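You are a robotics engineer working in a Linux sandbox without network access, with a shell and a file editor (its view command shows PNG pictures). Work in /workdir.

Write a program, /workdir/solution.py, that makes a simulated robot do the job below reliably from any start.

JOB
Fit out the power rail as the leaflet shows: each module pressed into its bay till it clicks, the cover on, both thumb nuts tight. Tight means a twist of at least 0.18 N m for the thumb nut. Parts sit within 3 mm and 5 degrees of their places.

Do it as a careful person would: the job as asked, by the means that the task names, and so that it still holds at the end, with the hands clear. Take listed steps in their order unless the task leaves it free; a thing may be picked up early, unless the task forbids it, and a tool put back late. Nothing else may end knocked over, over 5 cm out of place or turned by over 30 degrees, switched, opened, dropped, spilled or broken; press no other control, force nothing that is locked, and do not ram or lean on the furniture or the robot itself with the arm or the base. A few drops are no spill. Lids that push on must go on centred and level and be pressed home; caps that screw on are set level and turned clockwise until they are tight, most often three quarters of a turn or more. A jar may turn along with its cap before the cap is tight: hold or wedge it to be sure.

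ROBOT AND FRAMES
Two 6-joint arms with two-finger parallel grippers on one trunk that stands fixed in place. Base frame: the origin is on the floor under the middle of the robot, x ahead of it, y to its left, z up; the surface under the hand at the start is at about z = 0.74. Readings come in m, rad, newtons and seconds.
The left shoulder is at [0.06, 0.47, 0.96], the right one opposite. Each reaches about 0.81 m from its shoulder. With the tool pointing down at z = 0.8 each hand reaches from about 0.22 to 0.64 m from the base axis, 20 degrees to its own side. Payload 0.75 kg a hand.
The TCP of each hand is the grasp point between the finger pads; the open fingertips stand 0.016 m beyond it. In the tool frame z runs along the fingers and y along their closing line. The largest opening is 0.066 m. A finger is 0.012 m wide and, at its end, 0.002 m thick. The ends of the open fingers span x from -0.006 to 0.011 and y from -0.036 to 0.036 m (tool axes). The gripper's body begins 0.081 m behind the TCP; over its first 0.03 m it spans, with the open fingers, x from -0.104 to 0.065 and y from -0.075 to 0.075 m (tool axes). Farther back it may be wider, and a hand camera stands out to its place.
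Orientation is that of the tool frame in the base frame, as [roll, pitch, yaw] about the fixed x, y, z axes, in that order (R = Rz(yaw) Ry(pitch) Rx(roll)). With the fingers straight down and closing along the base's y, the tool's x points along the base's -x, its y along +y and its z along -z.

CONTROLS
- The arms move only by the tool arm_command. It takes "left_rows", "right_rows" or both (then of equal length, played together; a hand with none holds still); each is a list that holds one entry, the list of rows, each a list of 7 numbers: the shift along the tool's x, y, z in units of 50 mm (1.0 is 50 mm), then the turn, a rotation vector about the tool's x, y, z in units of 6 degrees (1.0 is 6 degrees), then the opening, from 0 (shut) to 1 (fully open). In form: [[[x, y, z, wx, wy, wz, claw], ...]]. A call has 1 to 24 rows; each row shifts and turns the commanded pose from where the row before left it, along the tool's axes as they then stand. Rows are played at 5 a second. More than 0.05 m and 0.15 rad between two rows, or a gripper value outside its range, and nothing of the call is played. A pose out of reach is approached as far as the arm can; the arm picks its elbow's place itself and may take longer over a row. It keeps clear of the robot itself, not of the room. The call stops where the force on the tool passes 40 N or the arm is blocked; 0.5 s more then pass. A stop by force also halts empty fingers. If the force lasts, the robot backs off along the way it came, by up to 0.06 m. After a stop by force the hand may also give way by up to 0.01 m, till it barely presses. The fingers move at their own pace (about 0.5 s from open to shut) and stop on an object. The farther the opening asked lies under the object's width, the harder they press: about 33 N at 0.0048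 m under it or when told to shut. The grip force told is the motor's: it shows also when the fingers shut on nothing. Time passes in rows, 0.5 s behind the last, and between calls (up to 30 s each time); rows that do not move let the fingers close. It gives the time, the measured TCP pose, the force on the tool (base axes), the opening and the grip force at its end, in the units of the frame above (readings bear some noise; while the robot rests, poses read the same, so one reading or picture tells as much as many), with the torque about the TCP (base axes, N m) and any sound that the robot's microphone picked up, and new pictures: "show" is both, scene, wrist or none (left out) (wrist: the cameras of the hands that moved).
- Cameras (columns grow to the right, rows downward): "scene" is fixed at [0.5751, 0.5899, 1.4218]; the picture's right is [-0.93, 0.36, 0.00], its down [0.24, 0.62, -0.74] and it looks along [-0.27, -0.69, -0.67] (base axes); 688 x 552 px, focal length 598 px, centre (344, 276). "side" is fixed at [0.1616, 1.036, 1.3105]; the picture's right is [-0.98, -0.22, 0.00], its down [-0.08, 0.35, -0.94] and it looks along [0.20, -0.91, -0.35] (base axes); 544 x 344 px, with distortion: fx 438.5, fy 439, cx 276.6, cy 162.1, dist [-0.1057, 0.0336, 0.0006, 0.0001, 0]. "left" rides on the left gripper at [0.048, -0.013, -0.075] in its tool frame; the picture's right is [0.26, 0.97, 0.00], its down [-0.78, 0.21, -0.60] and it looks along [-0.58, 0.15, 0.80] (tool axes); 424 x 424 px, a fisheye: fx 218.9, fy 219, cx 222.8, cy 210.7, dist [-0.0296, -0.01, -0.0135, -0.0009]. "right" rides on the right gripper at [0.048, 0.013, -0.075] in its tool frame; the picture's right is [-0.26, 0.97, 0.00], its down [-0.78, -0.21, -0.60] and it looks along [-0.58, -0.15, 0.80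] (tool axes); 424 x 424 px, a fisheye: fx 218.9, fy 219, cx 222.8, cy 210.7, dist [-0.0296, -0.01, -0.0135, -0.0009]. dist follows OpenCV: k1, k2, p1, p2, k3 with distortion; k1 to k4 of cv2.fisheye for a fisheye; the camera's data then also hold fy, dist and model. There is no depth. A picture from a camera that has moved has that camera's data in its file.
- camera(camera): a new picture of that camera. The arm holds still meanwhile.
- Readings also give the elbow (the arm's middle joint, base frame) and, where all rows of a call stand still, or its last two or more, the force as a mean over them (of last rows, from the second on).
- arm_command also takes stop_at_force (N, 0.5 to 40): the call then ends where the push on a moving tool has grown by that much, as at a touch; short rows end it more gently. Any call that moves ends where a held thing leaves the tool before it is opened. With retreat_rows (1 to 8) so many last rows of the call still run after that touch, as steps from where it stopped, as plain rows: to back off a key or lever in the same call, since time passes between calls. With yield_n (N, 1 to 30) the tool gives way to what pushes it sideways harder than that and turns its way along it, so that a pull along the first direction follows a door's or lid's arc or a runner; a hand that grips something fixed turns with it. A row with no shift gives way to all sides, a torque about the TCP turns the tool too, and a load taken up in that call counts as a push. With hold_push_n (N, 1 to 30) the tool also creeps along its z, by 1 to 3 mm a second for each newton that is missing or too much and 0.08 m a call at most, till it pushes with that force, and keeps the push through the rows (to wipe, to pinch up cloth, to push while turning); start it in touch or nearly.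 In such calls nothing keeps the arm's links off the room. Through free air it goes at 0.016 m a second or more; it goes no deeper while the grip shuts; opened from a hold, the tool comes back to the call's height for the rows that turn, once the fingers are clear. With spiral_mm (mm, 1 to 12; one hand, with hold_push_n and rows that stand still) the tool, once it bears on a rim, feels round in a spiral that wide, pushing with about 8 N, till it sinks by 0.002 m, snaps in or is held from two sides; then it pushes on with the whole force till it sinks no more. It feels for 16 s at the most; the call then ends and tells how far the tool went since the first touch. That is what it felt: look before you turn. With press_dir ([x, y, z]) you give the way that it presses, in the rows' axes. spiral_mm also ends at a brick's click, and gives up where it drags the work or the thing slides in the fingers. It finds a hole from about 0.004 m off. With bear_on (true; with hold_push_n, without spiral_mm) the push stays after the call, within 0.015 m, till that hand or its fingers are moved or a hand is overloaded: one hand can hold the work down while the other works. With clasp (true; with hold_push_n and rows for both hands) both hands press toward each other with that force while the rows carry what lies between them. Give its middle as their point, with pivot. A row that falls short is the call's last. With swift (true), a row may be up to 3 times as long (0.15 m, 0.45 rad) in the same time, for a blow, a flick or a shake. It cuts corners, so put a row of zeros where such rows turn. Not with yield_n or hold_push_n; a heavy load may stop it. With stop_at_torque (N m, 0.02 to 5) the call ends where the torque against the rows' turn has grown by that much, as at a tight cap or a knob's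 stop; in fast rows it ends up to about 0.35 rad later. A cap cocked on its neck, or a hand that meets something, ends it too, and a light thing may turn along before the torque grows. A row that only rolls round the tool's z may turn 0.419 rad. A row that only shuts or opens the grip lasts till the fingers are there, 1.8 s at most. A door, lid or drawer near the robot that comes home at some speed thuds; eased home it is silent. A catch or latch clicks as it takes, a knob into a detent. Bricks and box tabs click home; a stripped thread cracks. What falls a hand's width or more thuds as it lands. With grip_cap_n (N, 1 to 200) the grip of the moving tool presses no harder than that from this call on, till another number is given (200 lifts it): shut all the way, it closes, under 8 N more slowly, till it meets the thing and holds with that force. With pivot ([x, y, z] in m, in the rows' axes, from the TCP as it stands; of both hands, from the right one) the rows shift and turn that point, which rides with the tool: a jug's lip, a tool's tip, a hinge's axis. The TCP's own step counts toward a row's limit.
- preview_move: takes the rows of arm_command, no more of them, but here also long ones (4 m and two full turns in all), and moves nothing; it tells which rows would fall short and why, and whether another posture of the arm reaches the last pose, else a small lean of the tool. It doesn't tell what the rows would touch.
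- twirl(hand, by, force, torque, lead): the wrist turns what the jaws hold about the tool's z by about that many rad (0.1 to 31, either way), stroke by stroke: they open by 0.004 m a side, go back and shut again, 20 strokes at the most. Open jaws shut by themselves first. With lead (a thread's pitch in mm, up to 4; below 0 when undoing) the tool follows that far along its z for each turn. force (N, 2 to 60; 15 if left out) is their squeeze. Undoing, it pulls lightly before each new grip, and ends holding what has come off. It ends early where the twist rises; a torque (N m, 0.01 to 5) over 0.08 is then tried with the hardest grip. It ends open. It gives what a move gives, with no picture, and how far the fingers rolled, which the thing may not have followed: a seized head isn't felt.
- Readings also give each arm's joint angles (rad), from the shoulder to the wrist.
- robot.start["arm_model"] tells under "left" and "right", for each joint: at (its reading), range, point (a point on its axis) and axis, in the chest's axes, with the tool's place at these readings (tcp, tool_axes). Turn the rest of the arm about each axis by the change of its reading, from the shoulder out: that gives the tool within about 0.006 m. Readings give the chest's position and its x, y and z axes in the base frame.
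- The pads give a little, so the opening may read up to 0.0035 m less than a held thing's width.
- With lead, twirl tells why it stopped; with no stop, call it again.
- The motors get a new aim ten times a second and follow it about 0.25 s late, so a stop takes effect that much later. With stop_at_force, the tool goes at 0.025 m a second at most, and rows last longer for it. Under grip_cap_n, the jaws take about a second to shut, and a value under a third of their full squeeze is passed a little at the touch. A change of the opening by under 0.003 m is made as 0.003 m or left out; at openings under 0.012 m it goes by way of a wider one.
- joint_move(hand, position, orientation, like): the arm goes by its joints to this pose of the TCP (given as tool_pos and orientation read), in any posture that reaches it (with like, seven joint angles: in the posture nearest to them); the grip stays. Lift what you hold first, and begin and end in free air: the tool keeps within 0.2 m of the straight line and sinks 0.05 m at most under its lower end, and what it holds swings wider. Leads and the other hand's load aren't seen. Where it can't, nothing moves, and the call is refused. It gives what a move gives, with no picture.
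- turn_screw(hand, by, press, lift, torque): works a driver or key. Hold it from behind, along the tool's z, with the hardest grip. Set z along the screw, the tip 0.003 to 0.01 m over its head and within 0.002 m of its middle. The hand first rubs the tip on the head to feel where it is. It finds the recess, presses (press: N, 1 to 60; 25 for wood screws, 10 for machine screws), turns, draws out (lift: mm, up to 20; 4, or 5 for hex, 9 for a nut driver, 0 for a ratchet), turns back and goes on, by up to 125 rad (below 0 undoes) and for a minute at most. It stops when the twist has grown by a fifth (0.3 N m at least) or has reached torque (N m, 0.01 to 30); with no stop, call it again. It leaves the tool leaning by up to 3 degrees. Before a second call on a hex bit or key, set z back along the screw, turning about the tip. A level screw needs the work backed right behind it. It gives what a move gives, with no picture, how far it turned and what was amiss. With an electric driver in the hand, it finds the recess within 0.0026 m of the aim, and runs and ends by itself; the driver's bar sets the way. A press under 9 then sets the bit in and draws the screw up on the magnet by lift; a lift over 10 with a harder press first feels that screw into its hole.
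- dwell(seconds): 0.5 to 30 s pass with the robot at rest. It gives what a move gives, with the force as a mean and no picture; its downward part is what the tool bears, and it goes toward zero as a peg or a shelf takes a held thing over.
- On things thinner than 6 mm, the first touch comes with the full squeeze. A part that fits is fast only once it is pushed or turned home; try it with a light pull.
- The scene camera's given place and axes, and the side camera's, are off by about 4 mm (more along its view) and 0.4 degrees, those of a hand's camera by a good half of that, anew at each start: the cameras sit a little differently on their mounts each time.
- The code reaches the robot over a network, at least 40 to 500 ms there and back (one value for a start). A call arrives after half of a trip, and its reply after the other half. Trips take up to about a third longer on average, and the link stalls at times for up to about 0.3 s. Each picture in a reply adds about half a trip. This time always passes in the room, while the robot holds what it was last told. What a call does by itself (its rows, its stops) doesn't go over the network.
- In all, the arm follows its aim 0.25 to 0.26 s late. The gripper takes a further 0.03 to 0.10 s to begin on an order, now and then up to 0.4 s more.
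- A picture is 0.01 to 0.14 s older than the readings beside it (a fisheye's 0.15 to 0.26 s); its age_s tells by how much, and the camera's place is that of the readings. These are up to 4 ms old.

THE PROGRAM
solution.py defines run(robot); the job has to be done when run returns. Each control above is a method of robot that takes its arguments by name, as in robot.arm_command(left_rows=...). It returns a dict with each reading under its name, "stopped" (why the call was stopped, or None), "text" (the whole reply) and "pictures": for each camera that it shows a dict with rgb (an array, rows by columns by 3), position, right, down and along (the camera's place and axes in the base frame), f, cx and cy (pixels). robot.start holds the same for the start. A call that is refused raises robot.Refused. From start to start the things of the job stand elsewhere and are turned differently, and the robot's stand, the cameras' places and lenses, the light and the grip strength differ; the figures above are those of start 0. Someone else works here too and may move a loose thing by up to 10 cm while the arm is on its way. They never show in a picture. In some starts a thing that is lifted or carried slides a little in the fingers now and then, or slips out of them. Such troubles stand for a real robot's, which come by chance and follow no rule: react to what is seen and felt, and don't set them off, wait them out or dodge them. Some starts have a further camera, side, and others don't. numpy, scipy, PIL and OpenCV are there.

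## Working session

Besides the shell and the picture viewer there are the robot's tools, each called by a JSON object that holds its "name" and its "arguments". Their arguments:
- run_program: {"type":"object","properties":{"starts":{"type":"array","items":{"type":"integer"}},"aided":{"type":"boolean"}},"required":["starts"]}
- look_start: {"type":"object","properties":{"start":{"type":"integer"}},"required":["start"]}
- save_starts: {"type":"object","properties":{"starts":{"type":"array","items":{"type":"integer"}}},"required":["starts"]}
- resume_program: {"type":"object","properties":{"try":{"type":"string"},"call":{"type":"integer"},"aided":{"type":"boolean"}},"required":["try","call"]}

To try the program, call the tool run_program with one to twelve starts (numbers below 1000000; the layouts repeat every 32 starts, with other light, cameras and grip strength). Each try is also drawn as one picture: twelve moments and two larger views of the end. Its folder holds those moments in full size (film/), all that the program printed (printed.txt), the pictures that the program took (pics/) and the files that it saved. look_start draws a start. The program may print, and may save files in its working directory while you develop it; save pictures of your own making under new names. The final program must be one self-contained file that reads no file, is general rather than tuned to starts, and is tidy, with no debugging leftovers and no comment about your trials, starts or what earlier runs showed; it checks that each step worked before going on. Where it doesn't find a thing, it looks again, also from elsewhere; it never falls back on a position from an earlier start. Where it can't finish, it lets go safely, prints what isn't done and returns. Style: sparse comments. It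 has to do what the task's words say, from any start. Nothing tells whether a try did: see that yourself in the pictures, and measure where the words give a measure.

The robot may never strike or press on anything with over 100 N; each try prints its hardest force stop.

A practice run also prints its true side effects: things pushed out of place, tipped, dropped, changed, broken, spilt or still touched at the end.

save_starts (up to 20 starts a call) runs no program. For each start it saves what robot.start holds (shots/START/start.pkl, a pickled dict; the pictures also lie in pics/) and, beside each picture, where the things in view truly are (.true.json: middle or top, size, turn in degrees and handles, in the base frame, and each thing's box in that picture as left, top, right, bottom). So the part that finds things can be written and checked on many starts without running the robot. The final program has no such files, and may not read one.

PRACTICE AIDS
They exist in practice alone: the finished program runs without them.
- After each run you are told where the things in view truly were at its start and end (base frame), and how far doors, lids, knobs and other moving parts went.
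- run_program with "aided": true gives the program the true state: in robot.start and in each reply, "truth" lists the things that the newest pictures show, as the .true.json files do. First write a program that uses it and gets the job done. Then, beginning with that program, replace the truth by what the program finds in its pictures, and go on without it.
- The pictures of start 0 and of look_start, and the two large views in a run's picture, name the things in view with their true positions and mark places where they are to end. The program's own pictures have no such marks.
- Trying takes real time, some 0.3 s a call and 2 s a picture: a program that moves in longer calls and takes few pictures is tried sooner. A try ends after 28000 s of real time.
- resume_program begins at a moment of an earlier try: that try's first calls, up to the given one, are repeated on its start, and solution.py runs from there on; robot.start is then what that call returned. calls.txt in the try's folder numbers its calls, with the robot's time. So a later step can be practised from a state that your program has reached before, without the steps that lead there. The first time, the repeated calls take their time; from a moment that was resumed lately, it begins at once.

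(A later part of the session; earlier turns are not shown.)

```bash
cd /workdir && cat src/80_handle.py src/85_job.py
```

```text
# ---------------------------------------------------------------- handling parts

class Handler(Bench):
    """Takes parts, carries them and puts them down."""

    def find(self, part):
        if part.T is None or not self.look_closely(part):
            self.seek(part)

    def look_closely(self, part):
        """Finds the part's pose, and the side of its rib, from near by. Tells whether it is about where it was."""
        arm = self.nearest_arm(part.centre)
        toward = part.centre - arm.chain.shoulder
        if isinstance(part, Module):
            toward = part.T[:3, 1] * np.sign(part.T[:3, 1] @ toward)
        picture = self.view(arm, part.centre, 0.135 + 0.4 * part.width, math.atan2(toward[1], toward[0]), 30 * DEG, [part])
        return picture is None or self.sight(part, picture, isinstance(part, SmallPart))

    def sight(self, part, picture, afresh=False):
        """Takes the part's pose from a picture. Tells whether it is there."""
        others = self.things(part)
        fit = refit(picture, part.shape, part.T, part.doubt, others)
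        if isinstance(part, SmallPart) and (afresh or fit.score < 0.55):
            fit = max(fit, part.locate([picture], part.centre, others), key=lambda fit: fit.score + 0.02 * fit.T[2, 2])
        contrast = part.contrast([picture], fit.T)
        note("sight", part.name, fit.score, fit.count, "contrast", contrast, show(fit.T, part), "moved", (apply(fit.T, part.middle) - part.centre) * 1e3)  # DEV
        keep(picture, part, fit, others, "sight")  # DEV
        if fit.score < 0.42 or contrast < 0.03:
            return False
        part.update(part.at_rest(fit.T))
        part.weigh_rib(picture, others)
        note("   rib now", getattr(part, "rib", 0), show(part.T, part))  # DEV
        return True

    def seek(self, part):
        """Looks for a part round the place where it was, then all over the board."""
        note("SEEK", part.name)  # DEV
        views, pictures, refuted = self.round_views(), [], []
        if part.T is not None:
            target = place(part.T) * [1, 1, 0] + Z * (BOARD_TOP + 0.04)
            arm = self.nearest_arm(target)
            views.sort(key=lambda view: view[0] is not arm)
            views = [(arm, target, 0.24, arm.outward * heading * DEG, 15 * DEG) for heading in (-20, -90, 40)] + views
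        part.T = part.seat = None
        for view in views:
            picture = self.view(*view, [self.rail])
            if picture is None:
                continue
            pictures.append(picture)
            if self.discover(part, pictures, np.array([0, RIM, BLOCK + COVER_TOP]) * MM, refuted):
                centre = part.centre
                if self.look_closely(part):
                    return
                refuted.append(centre)
                part.T = None
        raise Trouble(f"the {part.name} is not in sight")

    def pick(self, arm, part, tool):
        """Tells whether the part was taken; if not, it lies otherwise than was thought."""
        self.take_turn(arm)
        arm.open(part.opening)
        planned = part.T
        closing = tool[:3, 1]
        back = unit(Z - closing * closing[2])
        self.travel(arm, shifted(tool, back * (0.45 * part.width + 22 * MM)))
        if not self.sight(part, arm.shoot()):
            self.seek(part)
            return False
        distance, angle = apart(part.T, planned)
        tool = part.T @ inv(planned) @ tool
        if distance > 8 * MM or angle > 10 * DEG or norm(arm.chain.wrist(tool)) > arm.STRETCH:
            return False
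        arm.go(shifted(tool, back * (0.45 * part.width + 10 * MM)))
        if not arm.go(tool, 8 * MM):
            raise Trouble(f"the {arm.side} hand met something at the {part.name}")
        arm.settle(tool, MM, 2)
        note("at grasp", offset(arm.T, tool) * U, arm.force)  # DEV
        arm.open(0)
        note("gap", arm.gap * 1e3, offset(arm.T, tool) * U, arm.force)  # DEV
        if abs(arm.gap - part.width + 1.5 * MM) > 2 * MM:
            arm.open(part.opening)
            arm.go(shifted(tool, back * 40 * MM))
            return False
        arm.load, arm.grip = part, part.squared(inv(arm.T) @ part.T)
        arm.go(shifted(arm.T, Z * 30 * MM))
        self.check_grip(arm, arm.shoot())
        return True

    def check_grip(self, arm, picture):
        """Finds how the part sits in the fingers."""
        part, view, grip = arm.load, picture.taken_from(arm.mount), arm.load.squared(arm.grip)
        others = [Thing("", thing.shape, inv(picture.tool) @ thing.T) for thing in self.things()]
        fit = refit(view, part.shape, grip, part.play, others)
        slid = refit(view, part.shape, grip, part.slide, others)
        note("grip", fit.score, slid.score, fit.count, offset(fit.T, arm.grip) * U, offset(slid.T, fit.T) * U, "gap", arm.gap * 1e3)  # DEV
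        fit = slid if slid.score > fit.score + 0.06 else fit
        keep(picture, part, Fit(picture.tool @ fit.T, fit.score), self.things(), "grip")  # DEV
        if fit.score < 0.4:
            raise Trouble(f"the {part.name} is not in the hand")
        part.T = picture.tool @ fit.T
        part.weigh_rib(picture, ())
        arm.grip = inv(picture.tool) @ part.T

    def let_go(self, arm, gap):
        part = arm.load
        part.T, arm.load = arm.T @ arm.grip, None
        arm.follow(arm.T, free=False, rest=0)
        arm.open(gap)
        arm.go(shifted(arm.T, Z * 35 * MM))

    def put_down(self, arm, T):
        part = arm.load
        if T is None:
            raise Trouble(f"there is no spot for the {part.name}")
        tool = T @ inv(arm.grip)
        self.travel(arm, shifted(tool, Z * 10 * MM))
        arm.go(shifted(tool, -Z * 1.5 * MM), 4 * MM, free=False)
        note("put down", show(T, part), offset(arm.T, tool) * U, arm.force)  # DEV
        self.let_go(arm, part.opening)
        part.T = T

    def take(self, part, goal):
        """Takes the part as the best plan for its goal has it. Returns the arm and the plan."""
        for _ in range(4):
            plan = Plan(self, part, goal)
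            cost, arm, tool = plan.first_grasp()
            if not np.isfinite(cost):
                raise Trouble(f"no hand can take the {part.name}")
            if self.pick(arm, part, tool):
                return arm, plan
        raise Trouble(f"the {part.name} cannot be taken")

    def fetch(self, part, goal):
        """Takes the part till it is held in a way that suits its goal. Returns the arm."""
        for _ in range(6):
            arm, plan = self.take(part, goal)
            if plan.arrives(arm):
                return arm
            self.put_down(arm, plan.best_rest(arm)[1])
        raise Trouble(f"the {part.name} cannot be taken in the right way")

    def put_aside(self, arm):
        """Puts the held part on a free spot, the cover back on its bars."""
        part, held = arm.load, arm.T @ arm.grip
        if part is self.cover:
            rests = self.board @ pose(COVER_AT - BOARD_AT, QUARTERS[::2])
            self.put_down(arm, rests[apart(rests, held)[1].argmin()])
        else:
            part.T = held
            self.put_down(arm, Plan(self, part, self.rail.T @ pose(Z * STUD_TOP * MM)).best_rest(arm)[1])


# ---------------------------------------------------------------- the job

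class Fitter(Handler):
    def find_rail(self, picture, arm=None):
        """The rail's pose as this picture shows it."""
        others = self.things(self.rail)
        if arm and arm.load:
            others.append(Thing("", arm.load.shape, picture.tool @ arm.grip))
        fit = refit(picture, self.rail.shape, self.rail.T, leeway(2.5, (0.3, 0.3, 0.8)), others)
        note("rail", fit.score, fit.count, offset(fit.T, self.rail.T) * U)  # DEV
        keep(picture, self.rail if self.rail.shape is RAIL else Thing("closed", CLOSED, None), fit, others, "rail")  # DEV
        if fit.score < 0.45:
            raise Trouble("the rail is not where it was")
        self.move_rail(fit.T)
        return fit.T

    def look_at_rail(self):
        """Finds the rail from a distance, also where it has been moved."""
        target = place(self.rail.T) + Z * RIM * MM
        nearest = self.nearest_arm(target)
        for arm in (nearest, self.other(nearest)):
            picture = self.view(arm, target, 0.22, 0, 30 * DEG, self.things())
            if picture is None:
                continue
            others = self.things(self.rail)
            fit = refit(picture, self.rail.shape, self.rail.T, leeway(4, (0.5, 0.5, 1.5)), others)
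            if fit.score < 0.5:
                guesses = nudged(self.rail.T, random.normal(size=(30000, 6)) * leeway((45, 45, 2), (0.3, 0.3, 10)))
                far = search([picture], self.rail.shape, guesses, leeway(3, 1), spreads=(6, 4, 3, 2))
                fit = far if far.score > fit.score + 0.05 else fit
            note("rail from afar", fit.score, fit.count, offset(fit.T, self.rail.T) * U)  # DEV
            keep(picture, self.rail if self.rail.shape is RAIL else Thing("closed", CLOSED, None), fit, others, "rail")  # DEV
            if fit.score > 0.4:
                self.move_rail(fit.T)
                return
        raise Trouble("the rail is not in sight")

    def measure(self, arm):
        """The rail's pose and the held part's place in the hand, from one picture."""
        picture = arm.shoot()
        self.check_grip(arm, picture)
        return self.find_rail(picture, arm)

    def part_for(self, name, home):
        """The nearest part of that name that is not fitted elsewhere."""
        free = [part for part in self.parts if part.name == name and (part.seat is None or apart(part.seat, home)[0] < 0.04)]
        return min(free, key=lambda part: np.inf if part.T is None else apart(part.T, self.rail.T @ home)[0])

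    def sits(self, part, home):
        """Finds the part and tells whether it already sits over its home."""
        self.find(part)
        found = inv(self.rail.T) @ part.T
        miss = place(found) - place(home)
        guided = norm(miss[:2]) < 5 * MM and miss[2] < part.travel and tilt(found) < 10 * DEG
        part.seat = shifted(home, Z * max(miss[2], 0)) if guided else None
        return guided

    def fingertips_on(self, point, gap, headings):
        """The arm, its pose and its fingertip's corner that suit best to press on a point."""
        headings, leans = (v.ravel() for v in np.meshgrid(headings, np.arange(-45, 70, 5) * DEG))
        axes = self.rail.T[:3, :3] @ tool_axes(headings, leans)
        corners = TIP + np.outer(np.sign(leans), X * 5.25 * MM)
        tools = pose(point - (axes @ corners[..., None])[..., 0], axes)
        terrain = self.terrain()
        costs = np.array([bother(arm, terrain, shifted(tools, Z * 4 * MM), gap) + leans ** 2 + 0.2 * (leans < 0)
                          + 10 * np.maximum(arm.angles(tools)[:, 1] - 1.0, 0) + 0.3 * (norm(place(arm.T) - point) > 0.15)
                          for arm in self.arms])
        if not np.isfinite(costs.min()):
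            raise Trouble("no hand can press there")
        hand, best = np.unravel_index(costs.argmin(), costs.shape)
        note("fingertips", self.arms[hand].side, costs.min(), headings[best] / DEG, leans[best] / DEG)  # DEV
        return self.arms[hand], tools[best], corners[best]

    # ------------------------------------------------------------ the modules

    def slot_in(self, arm, mouth):
        """Dips the module's near front corner into the bay and slides it into the bay's corner, where the rest follows."""
        lead, centre = np.array([-arm.outward, -1.0, 0.0]), place(arm.grip)
        # About the closing line the module gives way in the fingers, which adds to the slant.
        axis = np.cross(Z, lead) * (4.0 - np.abs(arm.grip[1, :3]))

        def tool(forward, height, slant, twist=0.0):
            slanted = turned(np.eye(4), (axis * slant + Z * twist) * DEG, lead * 22.5 * MM)
            return mouth @ shifted(slanted, (lead * forward + Z * height) * MM) @ inv(arm.grip)

        def depth():
            return -(inv(mouth) @ arm.T @ arm.grip)[2, 3]

        arm.go(tool(-2.2, 3, 1), 5 * MM)
        arm.settle(tool(-2.2, 3, 1), MM, 2)
        note("   start", offset(arm.T, tool(-2.2, 3, 1)) * U)  # DEV
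        for marks in ([(-2.2, -3, 1), (1.6, -4.5, 1), (1.0, -7, 0.8)], [(1.5, -7, 0.8, 1.5), (1.5, -7, 0.8, -1.5), (1.0, -7, 0.8)]):
            marks = [arm.T] + [tool(*mark) for mark in marks]
            path = np.concatenate([arm.line(a, b, 1.5 * MM) for a, b in zip(marks, marks[1:])])
            arm.bear(path, np.outer(np.minimum(np.arange(len(path)) / 3, 2.5), -Z), centre)
            note("   step", offset(inv(mouth) @ arm.T @ arm.grip, np.eye(4)) * U, arm.force)  # DEV
            if depth() > 2.5 * MM:
                break
        arm.bear(arm.line(arm.T, tool(0, -min(9, depth() / MM + 5), 0), 1.5 * MM), -3 * Z, centre)
        note("   level", offset(inv(mouth) @ arm.T @ arm.grip, np.eye(4)) * U, arm.force)  # DEV
        if 2.5 * MM < depth() < 7 * MM:
            arm.bear(arm.line(arm.T, tool(0, -9, 0), 1.5 * MM), -6 * Z, centre)
        note("   end", offset(inv(mouth) @ arm.T @ arm.grip, np.eye(4)) * U, arm.force)  # DEV
        if depth() < 4 * MM:
            return False
        self.check_grip(arm, arm.shoot())
        corners = apply(inv(mouth) @ arm.T @ arm.grip, arm.load.shape.solids()[0][::2])
        note("   corners", corners[:, 2] * 1e3)  # DEV
        return corners[:, 2].max() < -3 * MM

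    def insert(self, part, bay):
        """Leaves the module standing in its bay."""
        mouth = pose(np.array([bay, 0, RIM]) * MM)
        arm = self.fetch(part, self.rail.T @ mouth)
        self.travel(arm, self.rail.T @ shifted(mouth, Z * 10 * MM) @ inv(arm.grip))
        for _ in range(4):
            rail = self.measure(arm)
            distance, angle = apart(rail @ mouth, arm.T @ arm.grip)
            if distance > 25 * MM or angle > 20 * DEG:
                raise Trouble(f"the {part.name} is not held as it was")
            if self.slot_in(arm, rail @ mouth):
                self.let_go(arm, part.width + 4 * MM)
                part.seat = shifted(mouth, -Z * 10 * MM)
                part.T = self.rail.T @ part.seat
                return
            arm.go(shifted(arm.T, Z * (rail[2, 3] + (RIM + 8) * MM - (arm.T @ arm.grip)[2, 3])), 3 * MM, free=False)
            arm.go(rail @ shifted(mouth, Z * 8 * MM) @ inv(arm.grip), 3 * MM)
        part.rib -= 2
        raise Trouble(f"the {part.name} does not go into its bay")

    def height_in_bay(self, arm, part):
        """How far the module stands above its bay's floor."""
        picture = arm.shoot()
        rail = self.find_rail(picture)
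        home = pose(place(part.seat) * [1, 0, 0] + Z * FLOOR * MM)
        fit = refit(picture, part.shape, rail @ shifted(home, Z * 6 * MM), leeway((0.8, 0.8, 8), (1.2, 1.2, 0.6)), self.things(part))
        miss = offset(inv(rail) @ fit.T, home)
        note("in bay", fit.score, fit.count, miss * U)  # DEV
        keep(picture, part, fit, self.things(part), "bay")  # DEV
        if fit.score < 0.4:
            raise Trouble(f"the {part.name} is not in its bay")
        part.seat = shifted(home, Z * max(miss[2], 0))
        part.T = self.rail.T @ part.seat
        return miss[2]

    def press_home(self, part):
        gap = 28 * MM if part.colour == "red" else 0.0
        headings = np.arange(70, 111, 10) if part.colour == "red" else np.arange(0, 180, 10)
        top = Z * MODULE_TOP * MM
        arm, tool, corner = self.fingertips_on(apply(part.T, top), gap, headings * DEG)
        on_top = inv(part.T) @ tool
        self.take_turn(arm)
        self.travel(arm, shifted(tool, Z * 12 * MM))
        height = self.height_in_bay(arm, part)
        arm.open(gap)
        above, latch = (shifted(part.T @ on_top, Z * z) for z in (4 * MM, min(LATCH * MM - height, 0)))
        arm.go(above, 5 * MM)
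        arm.settle(above, MM, 2)
        arm.bear(arm.line(above, latch, 2 * MM), -3 * Z, corner)
        outward = unit((place(latch) - arm.chain.shoulder) * [1, 1, 0])
        force = 8.0
        for sway in (0, 0, 0, 0, 0, 0, 5, -5, 0):
            force += min(7, 34 - arm.force[2])
            finished = arm.bear(shifted(latch, Z * (arm.T[2, 3] - latch[2, 3])), sway * outward - force * Z, corner, rest=2)
            note("push", force, sway, offset(arm.T, latch) * U, arm.force, arm.force @ outward)  # DEV
            if "snap" in arm.heard or not finished or arm.T[2, 3] < latch[2, 3] - 7.5 * MM:
                break
        arm.go(shifted(arm.T, Z * 18 * MM), 6 * MM, free=False)
        arm.open(28 * MM)
        return self.height_in_bay(arm, part) < 3 * MM

    def fit_module(self, colour, bay):
        home = pose(np.array([bay, 0, FLOOR]) * MM)
        part = self.part_for(colour + " module", home)
        if not self.sits(part, home):
            self.insert(part, bay)
        if not any(self.press_home(part) for _ in range(2)):
            raise Trouble(f"the {part.name} does not click home")
```

```bash
cd /workdir && wc -l runs/022_start4/trace.txt && grep -v "^   at\|^rail " runs/022_start4/trace.txt | cut -c1-170 | head -230
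```

```text
733 runs/022_start4/trace.txt
 239 sight cover 0.63 262 contrast 1.00 (598.9 133.4 800.0 tilt 1.3 yaw -89.6) moved [0.44 3.35 -0.12]
 239    rib now 0 (598.9 133.4 800.0 tilt 1.3 yaw -89.6)
 241 cover seat 0.60 277 [-0.08 -0.70 0.45 -0.08 -0.93 0.62]
 241 SEEK thumb nut
 244 thumb nut candidate [503.3 -311.2 760.0] 1 0.68 66 1.09 (501.7 -315.1 756.0 tilt 54.1 yaw -167.3)
 246 sight thumb nut 0.69 100 contrast 1.06 (506.7 -320.7 748.4 tilt 91.5 yaw -164.8) moved [5.02 -5.57 -7.59]
 246    rib now 0.00 (506.7 -320.7 748.4 tilt 90.0 yaw -174.6)
 246 CHECKPOINT ready
 248 sight thumb nut 0.72 100 contrast 1.01 (504.1 -321.5 752.0 tilt 88.6 yaw -174.4) moved [-2.67 -0.79 3.59]
 248    rib now 0.00 (504.1 -321.5 752.0 tilt 90.0 yaw -174.5)
 248 plan thumb nut right 1.28 lean 60.00 closing [0.00 1.00 0.00] rests 2520
 251 sight thumb nut 0.71 84 contrast 1.04 (503.4 -320.6 751.3 tilt 90.0 yaw -173.9) moved [-0.69 0.92 -0.67]
 251    rib now 0.00 (503.4 -320.6 751.3 tilt 90.0 yaw -173.9)
 253 at grasp [0.16 -0.06 0.12 -0.09 0.04 -0.11] [1.40 0.10 3.20]
 254 gap 24.70 [0.26 -0.06 -0.18 -0.15 -0.01 -0.20] [2.95 -0.99 5.39]
 256 grip 0.74 0.75 49 [-0.37 -0.08 0.03 -0.00 0.33 -0.00] [-0.01 -0.02 0.21 -0.01 0.55 -0.01] gap 24.70
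 256 next 0.00 3.15
 256 first arc -240.00 45.00 lean 59.80
 259 grip 0.85 0.85 50 [0.13 -0.12 0.01 0.01 -0.40 0.02] [0.02 0.03 -0.34 0.01 -0.69 0.01] gap 24.70
 259 rail 0.81 267 [-1.47 0.52 2.11 0.19 0.05 -0.03]
 262    start [-2.02 1.04 2.23 0.02 0.06 0.22] [-10.4 -3.80 1.80]
 263    feel [0.07 -0.87 -4.98 -0.52 -0.11 0.22] [-12.8 -3.98 3.31]
 264 grip 0.86 0.87 49 [0.57 0.03 0.62 -0.02 -0.22 -0.04] [-0.01 -0.00 -0.01 0.00 -0.11 0.00] gap 24.50
 264 rail 0.83 273 [-0.44 -0.48 -0.12 0.19 -0.01 0.33]
 264    on stud [-0.29 -0.15 -4.79] 0.56
 268 arc right -185.00 105.00 lean 37.50
 272 rail 0.87 206 [-0.68 -0.19 -1.92 -0.14 0.10 0.05]
 272 nut 0.82 83 [-0.56 0.70 5.04] 0.83
 273    at [-0.03 -0.67 0.21 0.12 -0.30 -0.23]
 275    stroke 0.15 False 105.64 [0.04 -1.60 -1.17] 24.50
 278 rail 0.87 189 [0.18 -0.25 -0.11 -0.20 0.10 -0.05]
 278 nut 0.76 90 [-0.53 0.59 5.00] 1.05
 279    at [0.44 0.57 1.90 -0.06 -0.28 0.39]
 281    stroke 0.15 False 105.24 [1.49 -1.66 -0.01] 24.50
 284 rail 0.88 190 [-0.00 0.01 -0.41 -0.17 0.09 0.05]
 284 nut 0.75 90 [-0.32 0.23 4.86] 1.14
 286    at [0.68 0.21 0.04 -0.01 0.08 0.22]
 288    stroke 0.15 False 104.91 [-0.66 -1.49 -0.70] 24.70
 291 rail 0.88 201 [-0.54 -0.17 0.23 -0.19 0.15 -0.26]
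 291 nut 0.72 90 [-0.47 -0.09 4.49] 1.10
 292    at [0.98 0.26 0.64 -0.09 -0.09 0.11]
 294    stroke 0.15 False 105.58 [0.89 -1.45 -1.25] 24.50
 297 rail 0.89 201 [0.23 0.16 0.43 -0.08 0.11 -0.02]
 297 nut 0.70 90 [-0.11 -0.36 4.31] 1.12
 300    at [0.88 0.01 0.53 0.27 -0.05 0.09]
 302    stroke 0.15 False 105.36 [-0.98 -1.31 0.04] 25.00
 305 rail 0.89 195 [-0.93 -0.49 -0.34 -0.18 0.10 -0.51]
 305 nut 0.80 89 [-0.46 -0.27 3.89] 0.85
 306    at [-0.43 -0.28 -0.01 0.16 -0.13 0.19]
 308    stroke 0.15 False 105.22 [-0.62 -1.00 -0.61] 24.50
 311 rail 0.89 195 [-0.32 0.37 0.28 -0.11 0.10 -0.23]
 311 nut 0.79 89 [-0.22 -0.39 3.71] 1.10
 313    at [0.93 0.17 1.14 0.11 -0.44 0.28]
 315    stroke 0.15 False 105.27 [0.92 -1.50 -0.13] 25.00
 318 rail 0.90 190 [-0.12 -0.39 -0.48 -0.23 0.11 0.05]
 318 nut 0.75 90 [-0.50 -0.25 3.36] 0.87
 319    at [0.27 0.47 -1.57 0.30 0.03 0.10]
 321    stroke 0.15 False 105.38 [1.46 -1.71 -2.27] 24.50
 324 rail 0.89 195 [0.26 0.19 0.06 -0.09 0.06 -0.02]
 324 nut 0.76 90 [-0.65 -0.20 3.01] 1.06
 326    at [0.05 0.47 -0.67 0.19 0.09 0.04]
 328    stroke 0.15 False 105.33 [1.62 -2.00 -1.36] 25.00
 331 rail 0.89 201 [0.24 0.16 -0.15 -0.20 0.11 -0.02]
 331 nut 0.79 90 [-0.63 -0.30 2.72] 0.80
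 332    at [0.40 -0.40 -0.20 0.04 -0.11 0.11]
 334    stroke 0.15 False 105.54 [0.26 -1.58 -1.87] 24.20
 337 rail 0.90 199 [-0.27 -0.06 0.26 -0.16 0.09 -0.06]
 337 nut 0.78 90 [-0.54 -0.32 2.47] 0.89
 340    at [-0.05 -0.10 -2.61 -0.20 0.25 -0.16]
 342    stroke 0.15 False 105.27 [0.28 -1.64 -3.30] 25.00
 345 rail 0.89 202 [-0.78 0.00 -0.00 -0.09 0.09 -0.47]
 345 nut 0.79 90 [0.02 0.05 2.48] 0.98
 348    at [-0.79 -1.71 -1.95 -0.22 0.07 -0.23]
 350   STOP stopped in row 11 (right hand): the torque grew by the amount asked; the commanded pose is now the measured one
 350    stroke 0.15 True 60.28 [-1.94 -1.05 -2.60] 24.20
 353 rail 0.90 203 [-1.10 -0.08 -0.21 -0.16 0.11 -0.32]
 353 nut 0.83 88 [-0.13 0.19 2.20] 1.02
 356    at [-0.43 0.29 -1.00 0.30 -0.06 0.35]
 358    stroke 0.15 False 105.20 [-0.14 -1.26 -1.41] 24.20
 361 rail 0.88 205 [-0.36 0.05 0.07 -0.09 0.14 -0.06]
 361 nut 0.77 90 [-0.06 0.28 2.00] 1.11
 362    at [1.36 0.45 1.43 -0.01 -0.43 -0.03]
 364    stroke 0.15 False 105.17 [1.09 -1.37 -0.05] 25.00
 367 rail 0.89 201 [0.35 0.07 -0.01 -0.08 0.10 0.04]
 367 nut 0.78 90 [-0.37 -0.05 1.57] 1.11
 368    at [1.29 -0.24 0.10 0.06 0.02 -0.11]
 370    stroke 0.15 False 105.57 [0.93 -1.69 -0.90] 24.50
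 373 rail 0.89 208 [0.15 -0.09 0.31 -0.03 0.10 -0.09]
 373 nut 0.77 90 [-0.55 0.20 1.22] 0.95
 375    at [1.28 0.05 0.06 0.14 -0.22 0.03]
 377    stroke 0.15 False 105.44 [0.91 -1.71 -0.74] 24.70
 380 rail 0.88 205 [-0.15 0.22 -0.34 -0.12 0.13 -0.06]
 380 nut 0.78 90 [-0.19 0.23 1.12] 1.21
 383    at [0.83 1.61 1.40 0.16 -0.46 0.26]
 385    stroke 0.15 False 105.81 [2.38 -1.79 0.50] 24.50
 388 rail 0.87 205 [0.34 0.34 -0.31 -0.22 0.08 0.20]
 388 nut 0.80 90 [-0.10 -0.30 0.64] 0.88
 391    at [0.51 -1.13 -0.21 -0.03 -0.24 0.20]
 393    stroke 0.15 False 105.19 [0.48 -1.56 -1.13] 24.70
 396 rail 0.89 207 [0.10 0.29 0.12 -0.18 0.07 -0.08]
 396 nut 0.79 90 [-0.12 -0.07 0.39] 0.90
 397    at [-0.65 0.00 -1.38 0.02 0.03 0.14]
 399    stroke 0.15 False 106.00 [1.66 -2.31 -1.99] 24.70
 402 rail 0.88 195 [0.33 -0.12 0.13 -0.15 -0.00 -0.14]
 402 nut 0.79 89 [-0.07 0.27 0.09] 0.87
 404    at [-0.22 0.31 -1.95 0.01 0.03 -0.12]
 406    stroke 0.15 False 105.43 [0.48 -1.77 -2.56] 24.70
 409 rail 0.89 196 [-0.26 0.22 -0.08 -0.15 0.03 0.13]
 409 nut 0.79 83 [-0.08 0.23 -0.22] 0.90
 410    at [-0.63 0.95 0.13 -0.05 0.04 0.04]
 412    stroke 0.15 False 104.72 [2.39 -2.63 -0.78] 25.00
 415 rail 0.86 196 [-0.49 -0.04 -0.11 -0.15 0.05 0.11]
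 415 nut 0.80 83 [0.04 0.37 -0.17] 1.00
 416    at [0.74 -0.07 -0.01 -0.14 -0.17 0.03]
 418    stroke 0.15 False 104.41 [-0.27 -1.60 -2.90] 24.50
 421 rail 0.84 200 [-0.51 -0.03 0.01 -0.14 0.08 -0.27]
 421 nut 0.77 83 [0.03 0.33 -0.16] 0.94
 423    at [0.43 -0.99 -0.68 0.34 -0.16 0.21]
 425    stroke 0.15 False 104.94 [-0.18 -2.26 -2.78] 25.00
 428 rail 0.86 197 [-0.98 -0.01 -0.05 -0.17 0.09 -0.70]
 428 nut 0.75 83 [0.04 0.27 -0.21] 0.89
 429    at [-0.35 -1.31 0.05 -0.13 -0.17 0.21]
 431    stroke 0.15 False 104.56 [-0.07 -1.83 -2.90] 24.50
 434 rail 0.86 199 [-0.90 0.06 -0.08 -0.13 0.08 -0.24]
 434 nut 0.79 83 [-0.07 0.35 -0.26] 1.01
 436    at [0.62 0.49 1.65 0.24 -0.34 -0.14]
 438    stroke 0.15 False 104.66 [0.73 -2.01 -0.96] 24.50
 441 rail 0.86 202 [0.01 -0.42 0.04 -0.18 0.07 -0.13]
 441 nut 0.78 83 [-0.15 0.40 -0.35] 1.02
 442    at [0.15 -0.12 -0.40 0.19 -0.01 -0.11]
 444    stroke 0.15 False 105.24 [0.85 -2.79 -2.84] 24.70
 447 rail 0.88 196 [-1.14 0.29 0.41 -0.07 0.10 -0.64]
 447 nut 0.80 83 [0.17 0.23 -0.11] 1.03
 449    at [-0.81 0.60 -1.21 0.04 -0.21 0.24]
 451    stroke 0.15 False 105.20 [3.17 -3.07 -3.51] 24.70
 454 rail 0.87 197 [-0.96 -0.07 -0.04 -0.06 0.09 -0.22]
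 454 nut 0.80 83 [-0.08 0.41 -0.26] 1.04
 455    at [-0.64 0.71 -1.00 0.05 0.11 0.30]
 457    stroke 0.15 False 105.23 [2.86 -2.98 -3.20] 24.50
 460 rail 0.87 199 [-0.05 -0.10 -0.09 -0.12 0.09 -0.18]
 460 nut 0.81 83 [-0.06 0.40 -0.28] 1.03
 461    at [0.53 -0.12 -0.93 -0.09 -0.23 -0.20]
 463    stroke 0.15 False 105.23 [1.39 -1.94 -3.29] 24.70
 466 rail 0.87 193 [0.15 0.15 -0.05 -0.07 0.05 -0.02]
 466 nut 0.77 83 [-0.12 0.44 -0.28] 1.01
 468    at [0.72 0.19 0.13 0.01 -0.02 0.17]
 470    stroke 0.15 False 105.35 [-0.05 -2.39 -3.05] 24.70
 473 rail 0.84 207 [-0.76 -0.11 -0.17 -0.13 0.09 -0.52]
 473 nut 0.79 83 [-0.16 0.32 -0.24] 0.88
 474    at [-0.59 -0.03 -0.97 -0.05 0.22 0.17]
 476    stroke 0.15 False 105.33 [2.01 -3.01 -3.24] 24.70
 479 rail 0.84 200 [-1.05 0.07 0.07 -0.14 0.10 -0.26]
 479 nut 0.79 83 [0.16 0.29 -0.14] 1.06
 480    at [-0.19 0.68 0.14 0.03 0.29 0.22]
 482    stroke 0.15 False 105.40 [2.46 -2.74 -2.61] 24.70
 485 rail 0.87 197 [-0.43 -0.01 0.09 -0.11 0.08 -0.41]
 485 nut 0.80 83 [0.02 0.38 -0.24] 1.09
 488    at [2.38 0.42 3.18 0.42 -0.86 -0.00]
 490    stroke 0.15 False 105.45 [0.35 -2.31 1.10] 24.70
 493 rail 0.85 200 [-0.63 0.05 -0.11 -0.05 0.07 -0.31]
 493 nut 0.79 83 [-0.08 0.41 -0.26] 1.05
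 494    at [-0.31 0.45 -0.82 0.02 -0.03 0.42]
 496    stroke 0.15 False 105.31 [2.93 -3.29 -2.35] 24.70
 499 rail 0.86 200 [0.01 -0.10 -0.09 -0.16 0.09 -0.36]
 499 nut 0.79 83 [0.01 0.34 -0.25] 1.05
 500    at [-0.46 -0.01 -0.99 -0.23 -0.06 -0.04]
 502    stroke 0.15 False 105.47 [3.08 -3.70 -2.80] 24.70
 505 rail 0.86 196 [-0.79 0.07 0.02 -0.13 0.10 -0.32]
 505 nut 0.80 83 [-0.26 0.36 -0.36] 0.92
 506    at [-0.03 -0.11 -0.53 0.30 -0.15 0.03]
 508    stroke 0.15 False 105.41 [4.21 -4.70 -2.92] 24.50
 511 rail 0.86 195 [-0.51 0.07 0.04 -0.09 0.07 -0.44]
 511 nut 0.78 83 [0.08 0.19 -0.14] 1.05
 512    at [1.63 0.36 -0.92 0.05 -0.14 0.15]
 514    stroke 0.15 False 105.12 [3.73 -3.41 -3.38] 24.70
 517 rail 0.85 198 [-0.71 0.34 0.28 -0.08 0.05 -0.07]
 517 nut 0.78 83 [0.20 0.20 -0.09] 0.98
 518    at [-0.17 -0.53 -0.49 -0.02 0.02 -0.07]
 520    stroke 0.15 False 105.33 [2.99 -3.44 -3.24] 24.70
 523 rail 0.87 196 [-0.69 -0.09 -0.20 -0.09 0.09 -0.33]
 523 nut 0.81 83 [-0.04 0.25 -0.20] 1.04
 524    at [-1.05 0.28 -0.91 0.09 -0.01 0.09]
 526    stroke 0.15 False 105.51 [2.81 -3.70 -3.15] 24.70
 529 rail 0.87 198 [-0.53 -0.06 -0.18 -0.10 0.10 -0.32]
 529 nut 0.79 83 [0.16 0.28 -0.11] 1.03
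 530    at [0.89 0.04 0.94 -0.04 -0.02 0.03]
 532    stroke 0.15 False 105.26 [2.36 -2.83 -2.69] 24.70
 535 rail 0.85 204 [-0.30 0.08 0.22 -0.06 0.11 -0.25]
 535 nut 0.81 83 [0.23 0.23 -0.06] 0.98
 536    at [0.70 0.81 -0.04 0.13 0.16 0.17]
 538    stroke 0.15 False 104.97 [3.46 -3.57 -3.18] 24.70
 541 rail 0.85 200 [-0.71 0.17 0.04 -0.11 0.08 -0.15]
 541 nut 0.79 83 [0.08 0.37 -0.18] 0.97
 542    at [-0.29 0.55 -1.65 -0.09 -0.01 0.03]
 544    stroke 0.15 False 105.36 [3.40 -4.09 -3.15] 24.70
 547 rail 0.87 197 [0.12 -0.13 -0.19 -0.16 0.10 -0.32]
 547 nut 0.79 83 [-0.08 0.31 -0.23] 0.92
 548    at [-0.77 -0.91 -1.72 -0.11 0.33 0.08]
 550    stroke 0.15 False 105.22 [1.03 -3.27 -3.13] 24.70
 552 TROUBLE the thumb nut does not come tight
 558 rail from afar 0.84 452 [0.05 -0.94 0.57 -0.26 -0.14 -0.25]
 561 sight thumb nut 0.79 83 contrast 0.99 (566.7 -108.3 812.3 tilt 0.8 yaw -97.8) moved [0.44 0.61 -1.18]
 561    rib now 0.00 (566.7 -108.3 812.3 tilt 0.0 yaw -97.8)
 561 arc right -165.00 125.00 lean 37.50
 564 rail 0.88 266 [-0.43 0.33 -0.66 -0.32 -0.00 0.00]
 564 nut 0.81 83 [-0.18 -0.24 -0.49] 0.58
 565    at [-0.74 1.89 -0.69 -0.05 -0.12 0.26]
 567    stroke 0.15 False 125.60 [2.58 -3.29 -2.56] 24.70
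 570 rail 0.88 248 [-0.48 0.35 0.09 -0.20 -0.01 -0.23]
 570 nut 0.76 83 [0.03 -0.11 -0.15] 0.57
 571    at [0.35 -0.97 -0.84 -0.36 0.09 0.04]
 573    stroke 0.15 False 125.23 [0.31 -2.15 -2.94] 24.70
 576 rail 0.88 256 [-0.91 -0.24 -0.18 -0.30 0.01 -0.15]
 576 nut 0.79 89 [-0.02 -0.25 -0.21] 0.45
 578    at [-0.88 -0.09 -1.81 0.05 0.29 0.05]
 580    stroke 0.15 False 125.32 [2.34 -3.15 -2.93] 24.70
 583 rail 0.88 251 [-0.63 0.13 -0.03 -0.23 -0.01 -0.32]
 583 nut 0.78 83 [0.13 -0.07 -0.18] 0.66
 586    at [-0.57 -0.23 -3.44 0.05 0.29 -0.02]
 588    stroke 0.15 False 125.62 [1.38 -2.77 -2.85] 25.00
 591 rail 0.87 260 [-0.63 0.05 0.26 -0.22 0.01 -0.42]
 591 nut 0.77 83 [-0.04 -0.08 -0.19] 0.58
 592    at [-0.22 1.54 0.91 0.11 0.06 0.11]
 594    stroke 0.15 False 125.43 [2.96 -3.44 -3.07] 25.00
 597 rail 0.87 256 [-0.29 -0.12 -0.40 -0.31 -0.02 -0.18]
 597 nut 0.75 87 [-0.06 -0.23 -0.27] 0.61
 598    at [0.83 -0.18 0.21 0.07 -0.21 -0.09]
 600    stroke 0.15 False 125.23 [1.72 -2.99 -3.16] 25.00
 603 rail 0.87 261 [-0.54 0.13 0.26 -0.21 -0.02 -0.36]
 603 nut 0.78 83 [-0.23 -0.28 -0.29] 0.58
```

```bash
cd /workdir && grep -v "^ *[0-9]*    at\|^ *[0-9]* rail " runs/022_start4/trace.txt | cut -c1-150 | sed -n '165,480p' | grep -v " nut 0\." | head -170; cat jl.py
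```

```text
 720    stroke 0.22 False 50.34 [2.03 0.80 -4.27] 24.70
 726    stroke 0.22 False 50.12 [2.36 1.04 -4.25] 24.70
 734    stroke 0.22 False 50.29 [1.89 0.85 -4.19] 24.70
 740    stroke 0.22 False 50.23 [1.63 0.09 -4.08] 24.70
 746    stroke 0.22 False 50.16 [0.81 -0.56 -3.42] 24.70
 752    stroke 0.22 False 49.98 [1.37 -0.83 -4.13] 24.70
 760    stroke 0.22 False 50.32 [2.56 -0.48 -3.28] 24.70
 766    stroke 0.22 False 49.91 [1.87 0.18 -3.94] 24.70
 772    stroke 0.22 False 49.98 [1.57 0.30 -4.34] 24.70
 780    stroke 0.22 False 50.06 [1.78 0.35 -4.25] 24.70
 786    stroke 0.22 False 50.10 [1.57 0.11 -3.78] 24.70
 792    stroke 0.22 False 49.76 [0.88 -0.23 -4.20] 25.00
 798    stroke 0.22 False 50.23 [3.23 1.17 -4.28] 24.70
 804    stroke 0.22 False 49.92 [2.73 0.88 -4.28] 24.70
 810    stroke 0.22 False 50.06 [1.54 -0.38 -4.08] 24.70
 816    stroke 0.22 False 50.31 [3.39 1.79 -4.10] 24.70
 823    stroke 0.22 False 50.32 [2.20 0.76 -4.65] 25.00
 829    stroke 0.22 False 49.95 [1.65 0.44 -3.95] 25.00
 835    stroke 0.22 False 50.22 [2.23 0.82 -4.37] 25.00
 841    stroke 0.22 False 50.18 [2.21 0.76 -3.88] 25.00
 848    stroke 0.22 False 50.41 [2.42 0.72 -4.03] 25.00
 855    stroke 0.22 False 50.39 [0.33 -0.68 -2.80] 25.00
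 861    stroke 0.22 False 50.12 [2.77 0.80 -4.06] 25.00
 867    stroke 0.22 False 50.11 [2.90 0.82 -3.49] 25.00
 873    stroke 0.22 False 50.27 [2.57 1.66 -3.66] 25.00
 879    stroke 0.22 False 49.97 [2.50 0.85 -4.10] 25.00
 885    stroke 0.22 False 50.09 [1.58 -0.03 -2.67] 25.00
 892    stroke 0.22 False 50.23 [1.31 0.31 -3.80] 25.00
 898    stroke 0.22 False 50.17 [-0.71 -2.51 -4.00] 25.00
 904    stroke 0.22 False 50.29 [0.08 -1.53 -3.17] 25.00
 910    stroke 0.22 False 50.37 [0.69 -0.78 -3.40] 25.00
 916   STOP stopped in row 4 (right hand): the torque grew by the amount asked; the commanded pose is now the measured one
 916    stroke 0.22 True 8.07 [-0.83 -0.85 -1.61] 24.70
 918 TROUBLE the thumb nut does not come tight
 927    rib now 0.00 (563.6 -109.5 812.4 tilt 0.0 yaw -99.5)
 927 arc right -160.00 130.00 lean 37.50
 935   STOP stopped in row 14 (right hand): the torque grew by the amount asked; the commanded pose is now the measured one
 935    stroke 0.15 True 71.83 [-0.09 0.22 -3.56] 24.50
 943    stroke 0.22 False 50.60 [0.78 0.28 -3.35] 25.00
 949    stroke 0.22 False 50.57 [1.55 0.17 -3.40] 25.00
 955   STOP stopped in row 3 (right hand): the torque grew by the amount asked; the commanded pose is now the measured one
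 955    stroke 0.22 True 9.98 [-0.12 0.17 -1.15] 24.50
 962    stroke 0.28 False 50.03 [0.84 -0.46 -3.30] 25.00
 969    stroke 0.28 False 49.68 [1.56 0.35 -4.37] 25.00
 975    stroke 0.28 False 49.69 [1.00 -0.20 -3.75] 24.70
 981    stroke 0.28 False 49.41 [1.43 0.17 -4.24] 25.00
 983 CHECKPOINT nut124
 986    rib now 0.00 (588.8 337.5 746.6 tilt 0.0 yaw -137.4)
 986 plan thumb nut left 0.91 lean 15.00 closing [0.00 1.00 0.00] rests 2340
 989    rib now 0.00 (587.0 337.6 744.9 tilt 0.0 yaw -137.4)
 993 at grasp [1.77 -1.96 -0.67 0.05 -0.63 -0.20] [11.1 -3.00 2.60]
 994 gap 24.50 [-2.13 -2.20 -1.01 0.15 0.09 -0.29] [4.23 -2.29 5.51]
 996 grip 0.77 0.79 52 [0.96 0.22 -1.08 0.07 -0.26 0.02] [-0.61 0.09 -0.13 -0.02 -2.40 -0.01] gap 24.50
 996 next 0.47 3.07
 996 first arc -130.00 20.00 lean 15.42
 998 grip 0.77 0.80 51 [0.45 -0.04 -0.71 -0.05 0.04 -0.01] [-0.77 0.05 0.21 0.01 -2.31 0.00] gap 24.50
1001    start [-0.19 -0.19 -1.05 0.08 0.12 -0.17] [11.5 -7.50 -1.00]
1002    feel [1.26 -1.74 -3.02 -0.23 -0.49 -0.38] [1.59 -0.94 4.28]
1003 grip 0.74 0.78 51 [0.16 -0.07 -0.38 -0.01 -0.02 -0.00] [-0.87 0.07 0.18 0.01 -2.75 0.00] gap 24.50
1003    on stud [1.46 1.65 -2.38] 0.59
1005 grip 0.73 0.77 51 [-0.01 -0.00 -0.04 0.01 0.03 0.00] [-0.87 0.06 0.23 0.01 -2.66 0.00] gap 24.50
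1008    start [0.45 0.56 3.47 -0.22 0.11 0.74] [-3.00 2.60 -2.40]
1009    feel [2.51 -0.81 -2.88 -0.25 -0.51 0.20] [1.63 -1.07 7.86]
1010 grip 0.73 0.77 51 [0.15 -0.05 -0.20 -0.02 -0.04 -0.00] [-1.27 0.14 0.32 0.01 -3.89 0.00] gap 24.50
1010    on stud [0.21 2.77 -2.23] 0.60
1012 grip 0.72 0.76 51 [-0.06 0.07 0.13 0.02 0.00 0.01] [-0.90 0.07 0.20 0.01 -2.77 0.00] gap 24.50
1015    start [0.50 -0.85 1.13 -0.49 -0.33 0.39] [13.3 -8.80 -1.80]
1016    feel [-1.37 -0.64 -5.30 -0.01 0.33 0.28] [-11.9 7.87 0.15]
1017 grip 0.73 0.76 52 [-0.19 -0.12 -0.07 -0.01 0.02 -0.00] [-0.90 0.08 0.29 -0.01 -2.65 -0.00] gap 24.50
1017    on stud [1.01 -1.01 -5.29] 0.30
1021 arc left -235.00 110.00 lean 37.50
1030   STOP stopped in row 3 (left hand): the torque grew by the amount asked; the commanded pose is now the measured one
1030    stroke 0.15 True 0.64 [-2.03 -0.12 -3.50] 25.00
1038    stroke 0.15 False 110.38 [-1.95 -2.77 0.89] 24.70
1045    stroke 0.15 False 110.02 [-1.65 -2.51 -1.55] 24.70
1053   STOP stopped in row 12 (left hand): the torque grew by the amount asked; the commanded pose is now the measured one
1053    stroke 0.15 True 64.65 [-1.63 -1.18 1.97] 24.20
1060   STOP stopped in row 13 (left hand): the torque grew by the amount asked; the commanded pose is now the measured one
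1060    stroke 0.15 True 65.71 [0.38 -1.80 0.84] 24.50
1066    stroke 0.15 False 110.47 [-0.61 -0.84 -0.09] 24.70
1074   STOP stopped in row 12 (left hand): the torque grew by the amount asked; the commanded pose is now the measured one
1074    stroke 0.15 True 67.78 [1.15 -2.12 -1.01] 24.50
1080    stroke 0.15 False 110.13 [-1.21 -0.89 -0.40] 24.50
1088    stroke 0.15 False 109.66 [-0.24 -1.50 2.50] 24.50
1094    stroke 0.15 False 109.82 [-1.46 -1.54 -0.58] 25.00
1101    stroke 0.15 False 110.03 [-1.21 -1.82 -0.95] 24.50
1109    stroke 0.15 False 109.68 [-0.43 -1.58 4.29] 24.50
1117    stroke 0.15 False 109.89 [-1.28 -1.36 -2.80] 25.00
1124    stroke 0.15 False 109.96 [-0.69 -1.45 1.20] 24.70
1130    stroke 0.15 False 109.71 [-1.45 -0.91 -1.18] 24.50
1136    stroke 0.15 False 109.52 [-0.88 -2.30 0.77] 25.00
1143    stroke 0.15 False 109.98 [-0.79 -1.54 -1.83] 24.50
1149    stroke 0.15 False 109.66 [-1.09 -1.80 -0.20] 24.50
1155    stroke 0.15 False 109.93 [-0.96 -1.50 -0.44] 25.00
1161    stroke 0.15 False 109.65 [-0.03 -1.76 0.25] 24.70
1167    stroke 0.15 False 109.66 [-0.89 -1.04 -0.94] 24.50
1173    stroke 0.15 False 109.31 [-0.67 0.99 0.15] 24.50
1181    stroke 0.15 False 108.79 [-0.63 -0.78 -2.73] 24.50
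1187    stroke 0.15 False 108.59 [-1.86 -2.59 -1.86] 24.50
1193    stroke 0.15 False 108.59 [-1.13 -1.42 -1.40] 24.50
1201    stroke 0.15 False 108.51 [-1.28 0.71 -0.40] 24.50
1208    stroke 0.15 False 108.41 [-1.04 1.51 -1.51] 24.50
1214    stroke 0.15 False 108.24 [-1.67 -0.48 -1.54] 24.50
1220    stroke 0.15 False 108.47 [-1.22 0.03 -2.00] 24.50
1226    stroke 0.15 False 108.62 [-0.29 -0.12 -2.21] 24.50
1234    stroke 0.15 False 108.95 [-1.23 1.45 0.60] 24.50
1240    stroke 0.15 False 108.79 [-1.17 -0.29 -2.50] 24.50
1248    stroke 0.15 False 108.94 [-1.30 0.76 -2.33] 24.50
1255    stroke 0.15 False 108.71 [-1.24 0.47 -2.10] 24.50
1263    stroke 0.15 False 108.84 [-1.17 -1.37 -1.48] 24.50
1270    stroke 0.15 False 108.68 [-0.83 -2.58 -2.40] 24.50
1277    stroke 0.15 False 109.10 [-1.53 1.58 -1.53] 24.20
1285    stroke 0.15 False 109.22 [-1.62 1.01 -1.95] 24.20
1292    stroke 0.15 False 108.95 [-1.35 0.68 -2.41] 24.20
1298    stroke 0.15 False 108.92 [-0.98 0.71 -2.22] 24.20
1304    stroke 0.15 False 108.72 [-1.88 0.16 -2.27] 24.50
1310    stroke 0.15 False 108.85 [-1.49 -0.20 -1.73] 24.50
1312 TROUBLE the thumb nut does not come tight
1319    rib now 0.00 (585.5 140.7 813.1 tilt 0.0 yaw -95.7)
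1319 arc left -235.00 125.00 lean 37.50
1326   STOP stopped in row 7 (left hand): the torque grew by the amount asked; the commanded pose is now the measured one
1326    stroke 0.15 True 31.90 [4.26 0.01 -0.50] 23.80
1334    stroke 0.22 False 49.71 [1.59 -1.41 -3.28] 24.50
1340    stroke 0.22 False 50.14 [2.16 -1.90 -3.15] 24.50
1346    stroke 0.22 False 50.02 [1.70 -1.75 -2.34] 24.50
1352    stroke 0.22 False 50.23 [1.72 -1.46 -3.13] 24.50
1358    stroke 0.22 False 50.31 [1.59 -1.71 -2.87] 24.50
1364    stroke 0.22 False 50.37 [2.05 -1.71 -3.22] 24.50
1370    stroke 0.22 False 50.03 [0.50 -1.17 -3.08] 24.50
1376    stroke 0.22 False 50.22 [-0.31 -1.12 -2.06] 24.50
1383   STOP stopped in row 6 (left hand): the torque grew by the amount asked; the commanded pose is now the measured one
1383    stroke 0.22 True 22.43 [1.83 0.75 -3.24] 24.50
1390    stroke 0.28 False 50.44 [1.69 -1.43 -3.18] 24.50
1396    stroke 0.28 False 50.02 [1.47 -1.27 -3.26] 24.50
1402    stroke 0.28 False 50.52 [2.21 -1.86 -2.95] 24.20
1408    stroke 0.28 False 50.26 [-0.81 -0.45 -2.92] 24.50
1410 CHECKPOINT nut-124
"""jl.py run side first last [ck]: commanded and measured joints"""
from lib import *
run,side,lo,hi=sys.argv[1],sys.argv[2],int(sys.argv[3]),int(sys.argv[4])
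log=pickle.load(open(f'runs/{run}/log.pkl','rb')); ch=Chain(log[0][2],side); cmd=read(log[0][2],side)
if len(sys.argv)>5: cmd=pickle.load(open('runs/'+sys.argv[5],'rb'))['arms'][side=='right']['command']
q0=c0=0
for i,(n,kw,r) in enumerate(log):
    if side+'_rows' in kw:
        for row in kw[side+'_rows'][0]: cmd=cmd@pose(np.array(row[:3])*.05,rot(np.array(row[3:6])*6*DEG))
        T=read(r,side); q,c=ch.inverse(T)*1e3,ch.inverse(cmd)*1e3
        f=lambda v:' '.join(f'{x:5.1f}' for x in v)
        if lo<=i<=hi: print(f'{i:3d} {len(kw[side+"_rows"][0]):2d} dcmd',f(c-c0),'| dq',f(q-q0),'| err',f(q-c),'| F',f(r.get(side+'_mean force',r[side+'_contact_force'])))
        q0,c0=q,c
        if r['stopped']: cmd=T
print(q0.round())
```

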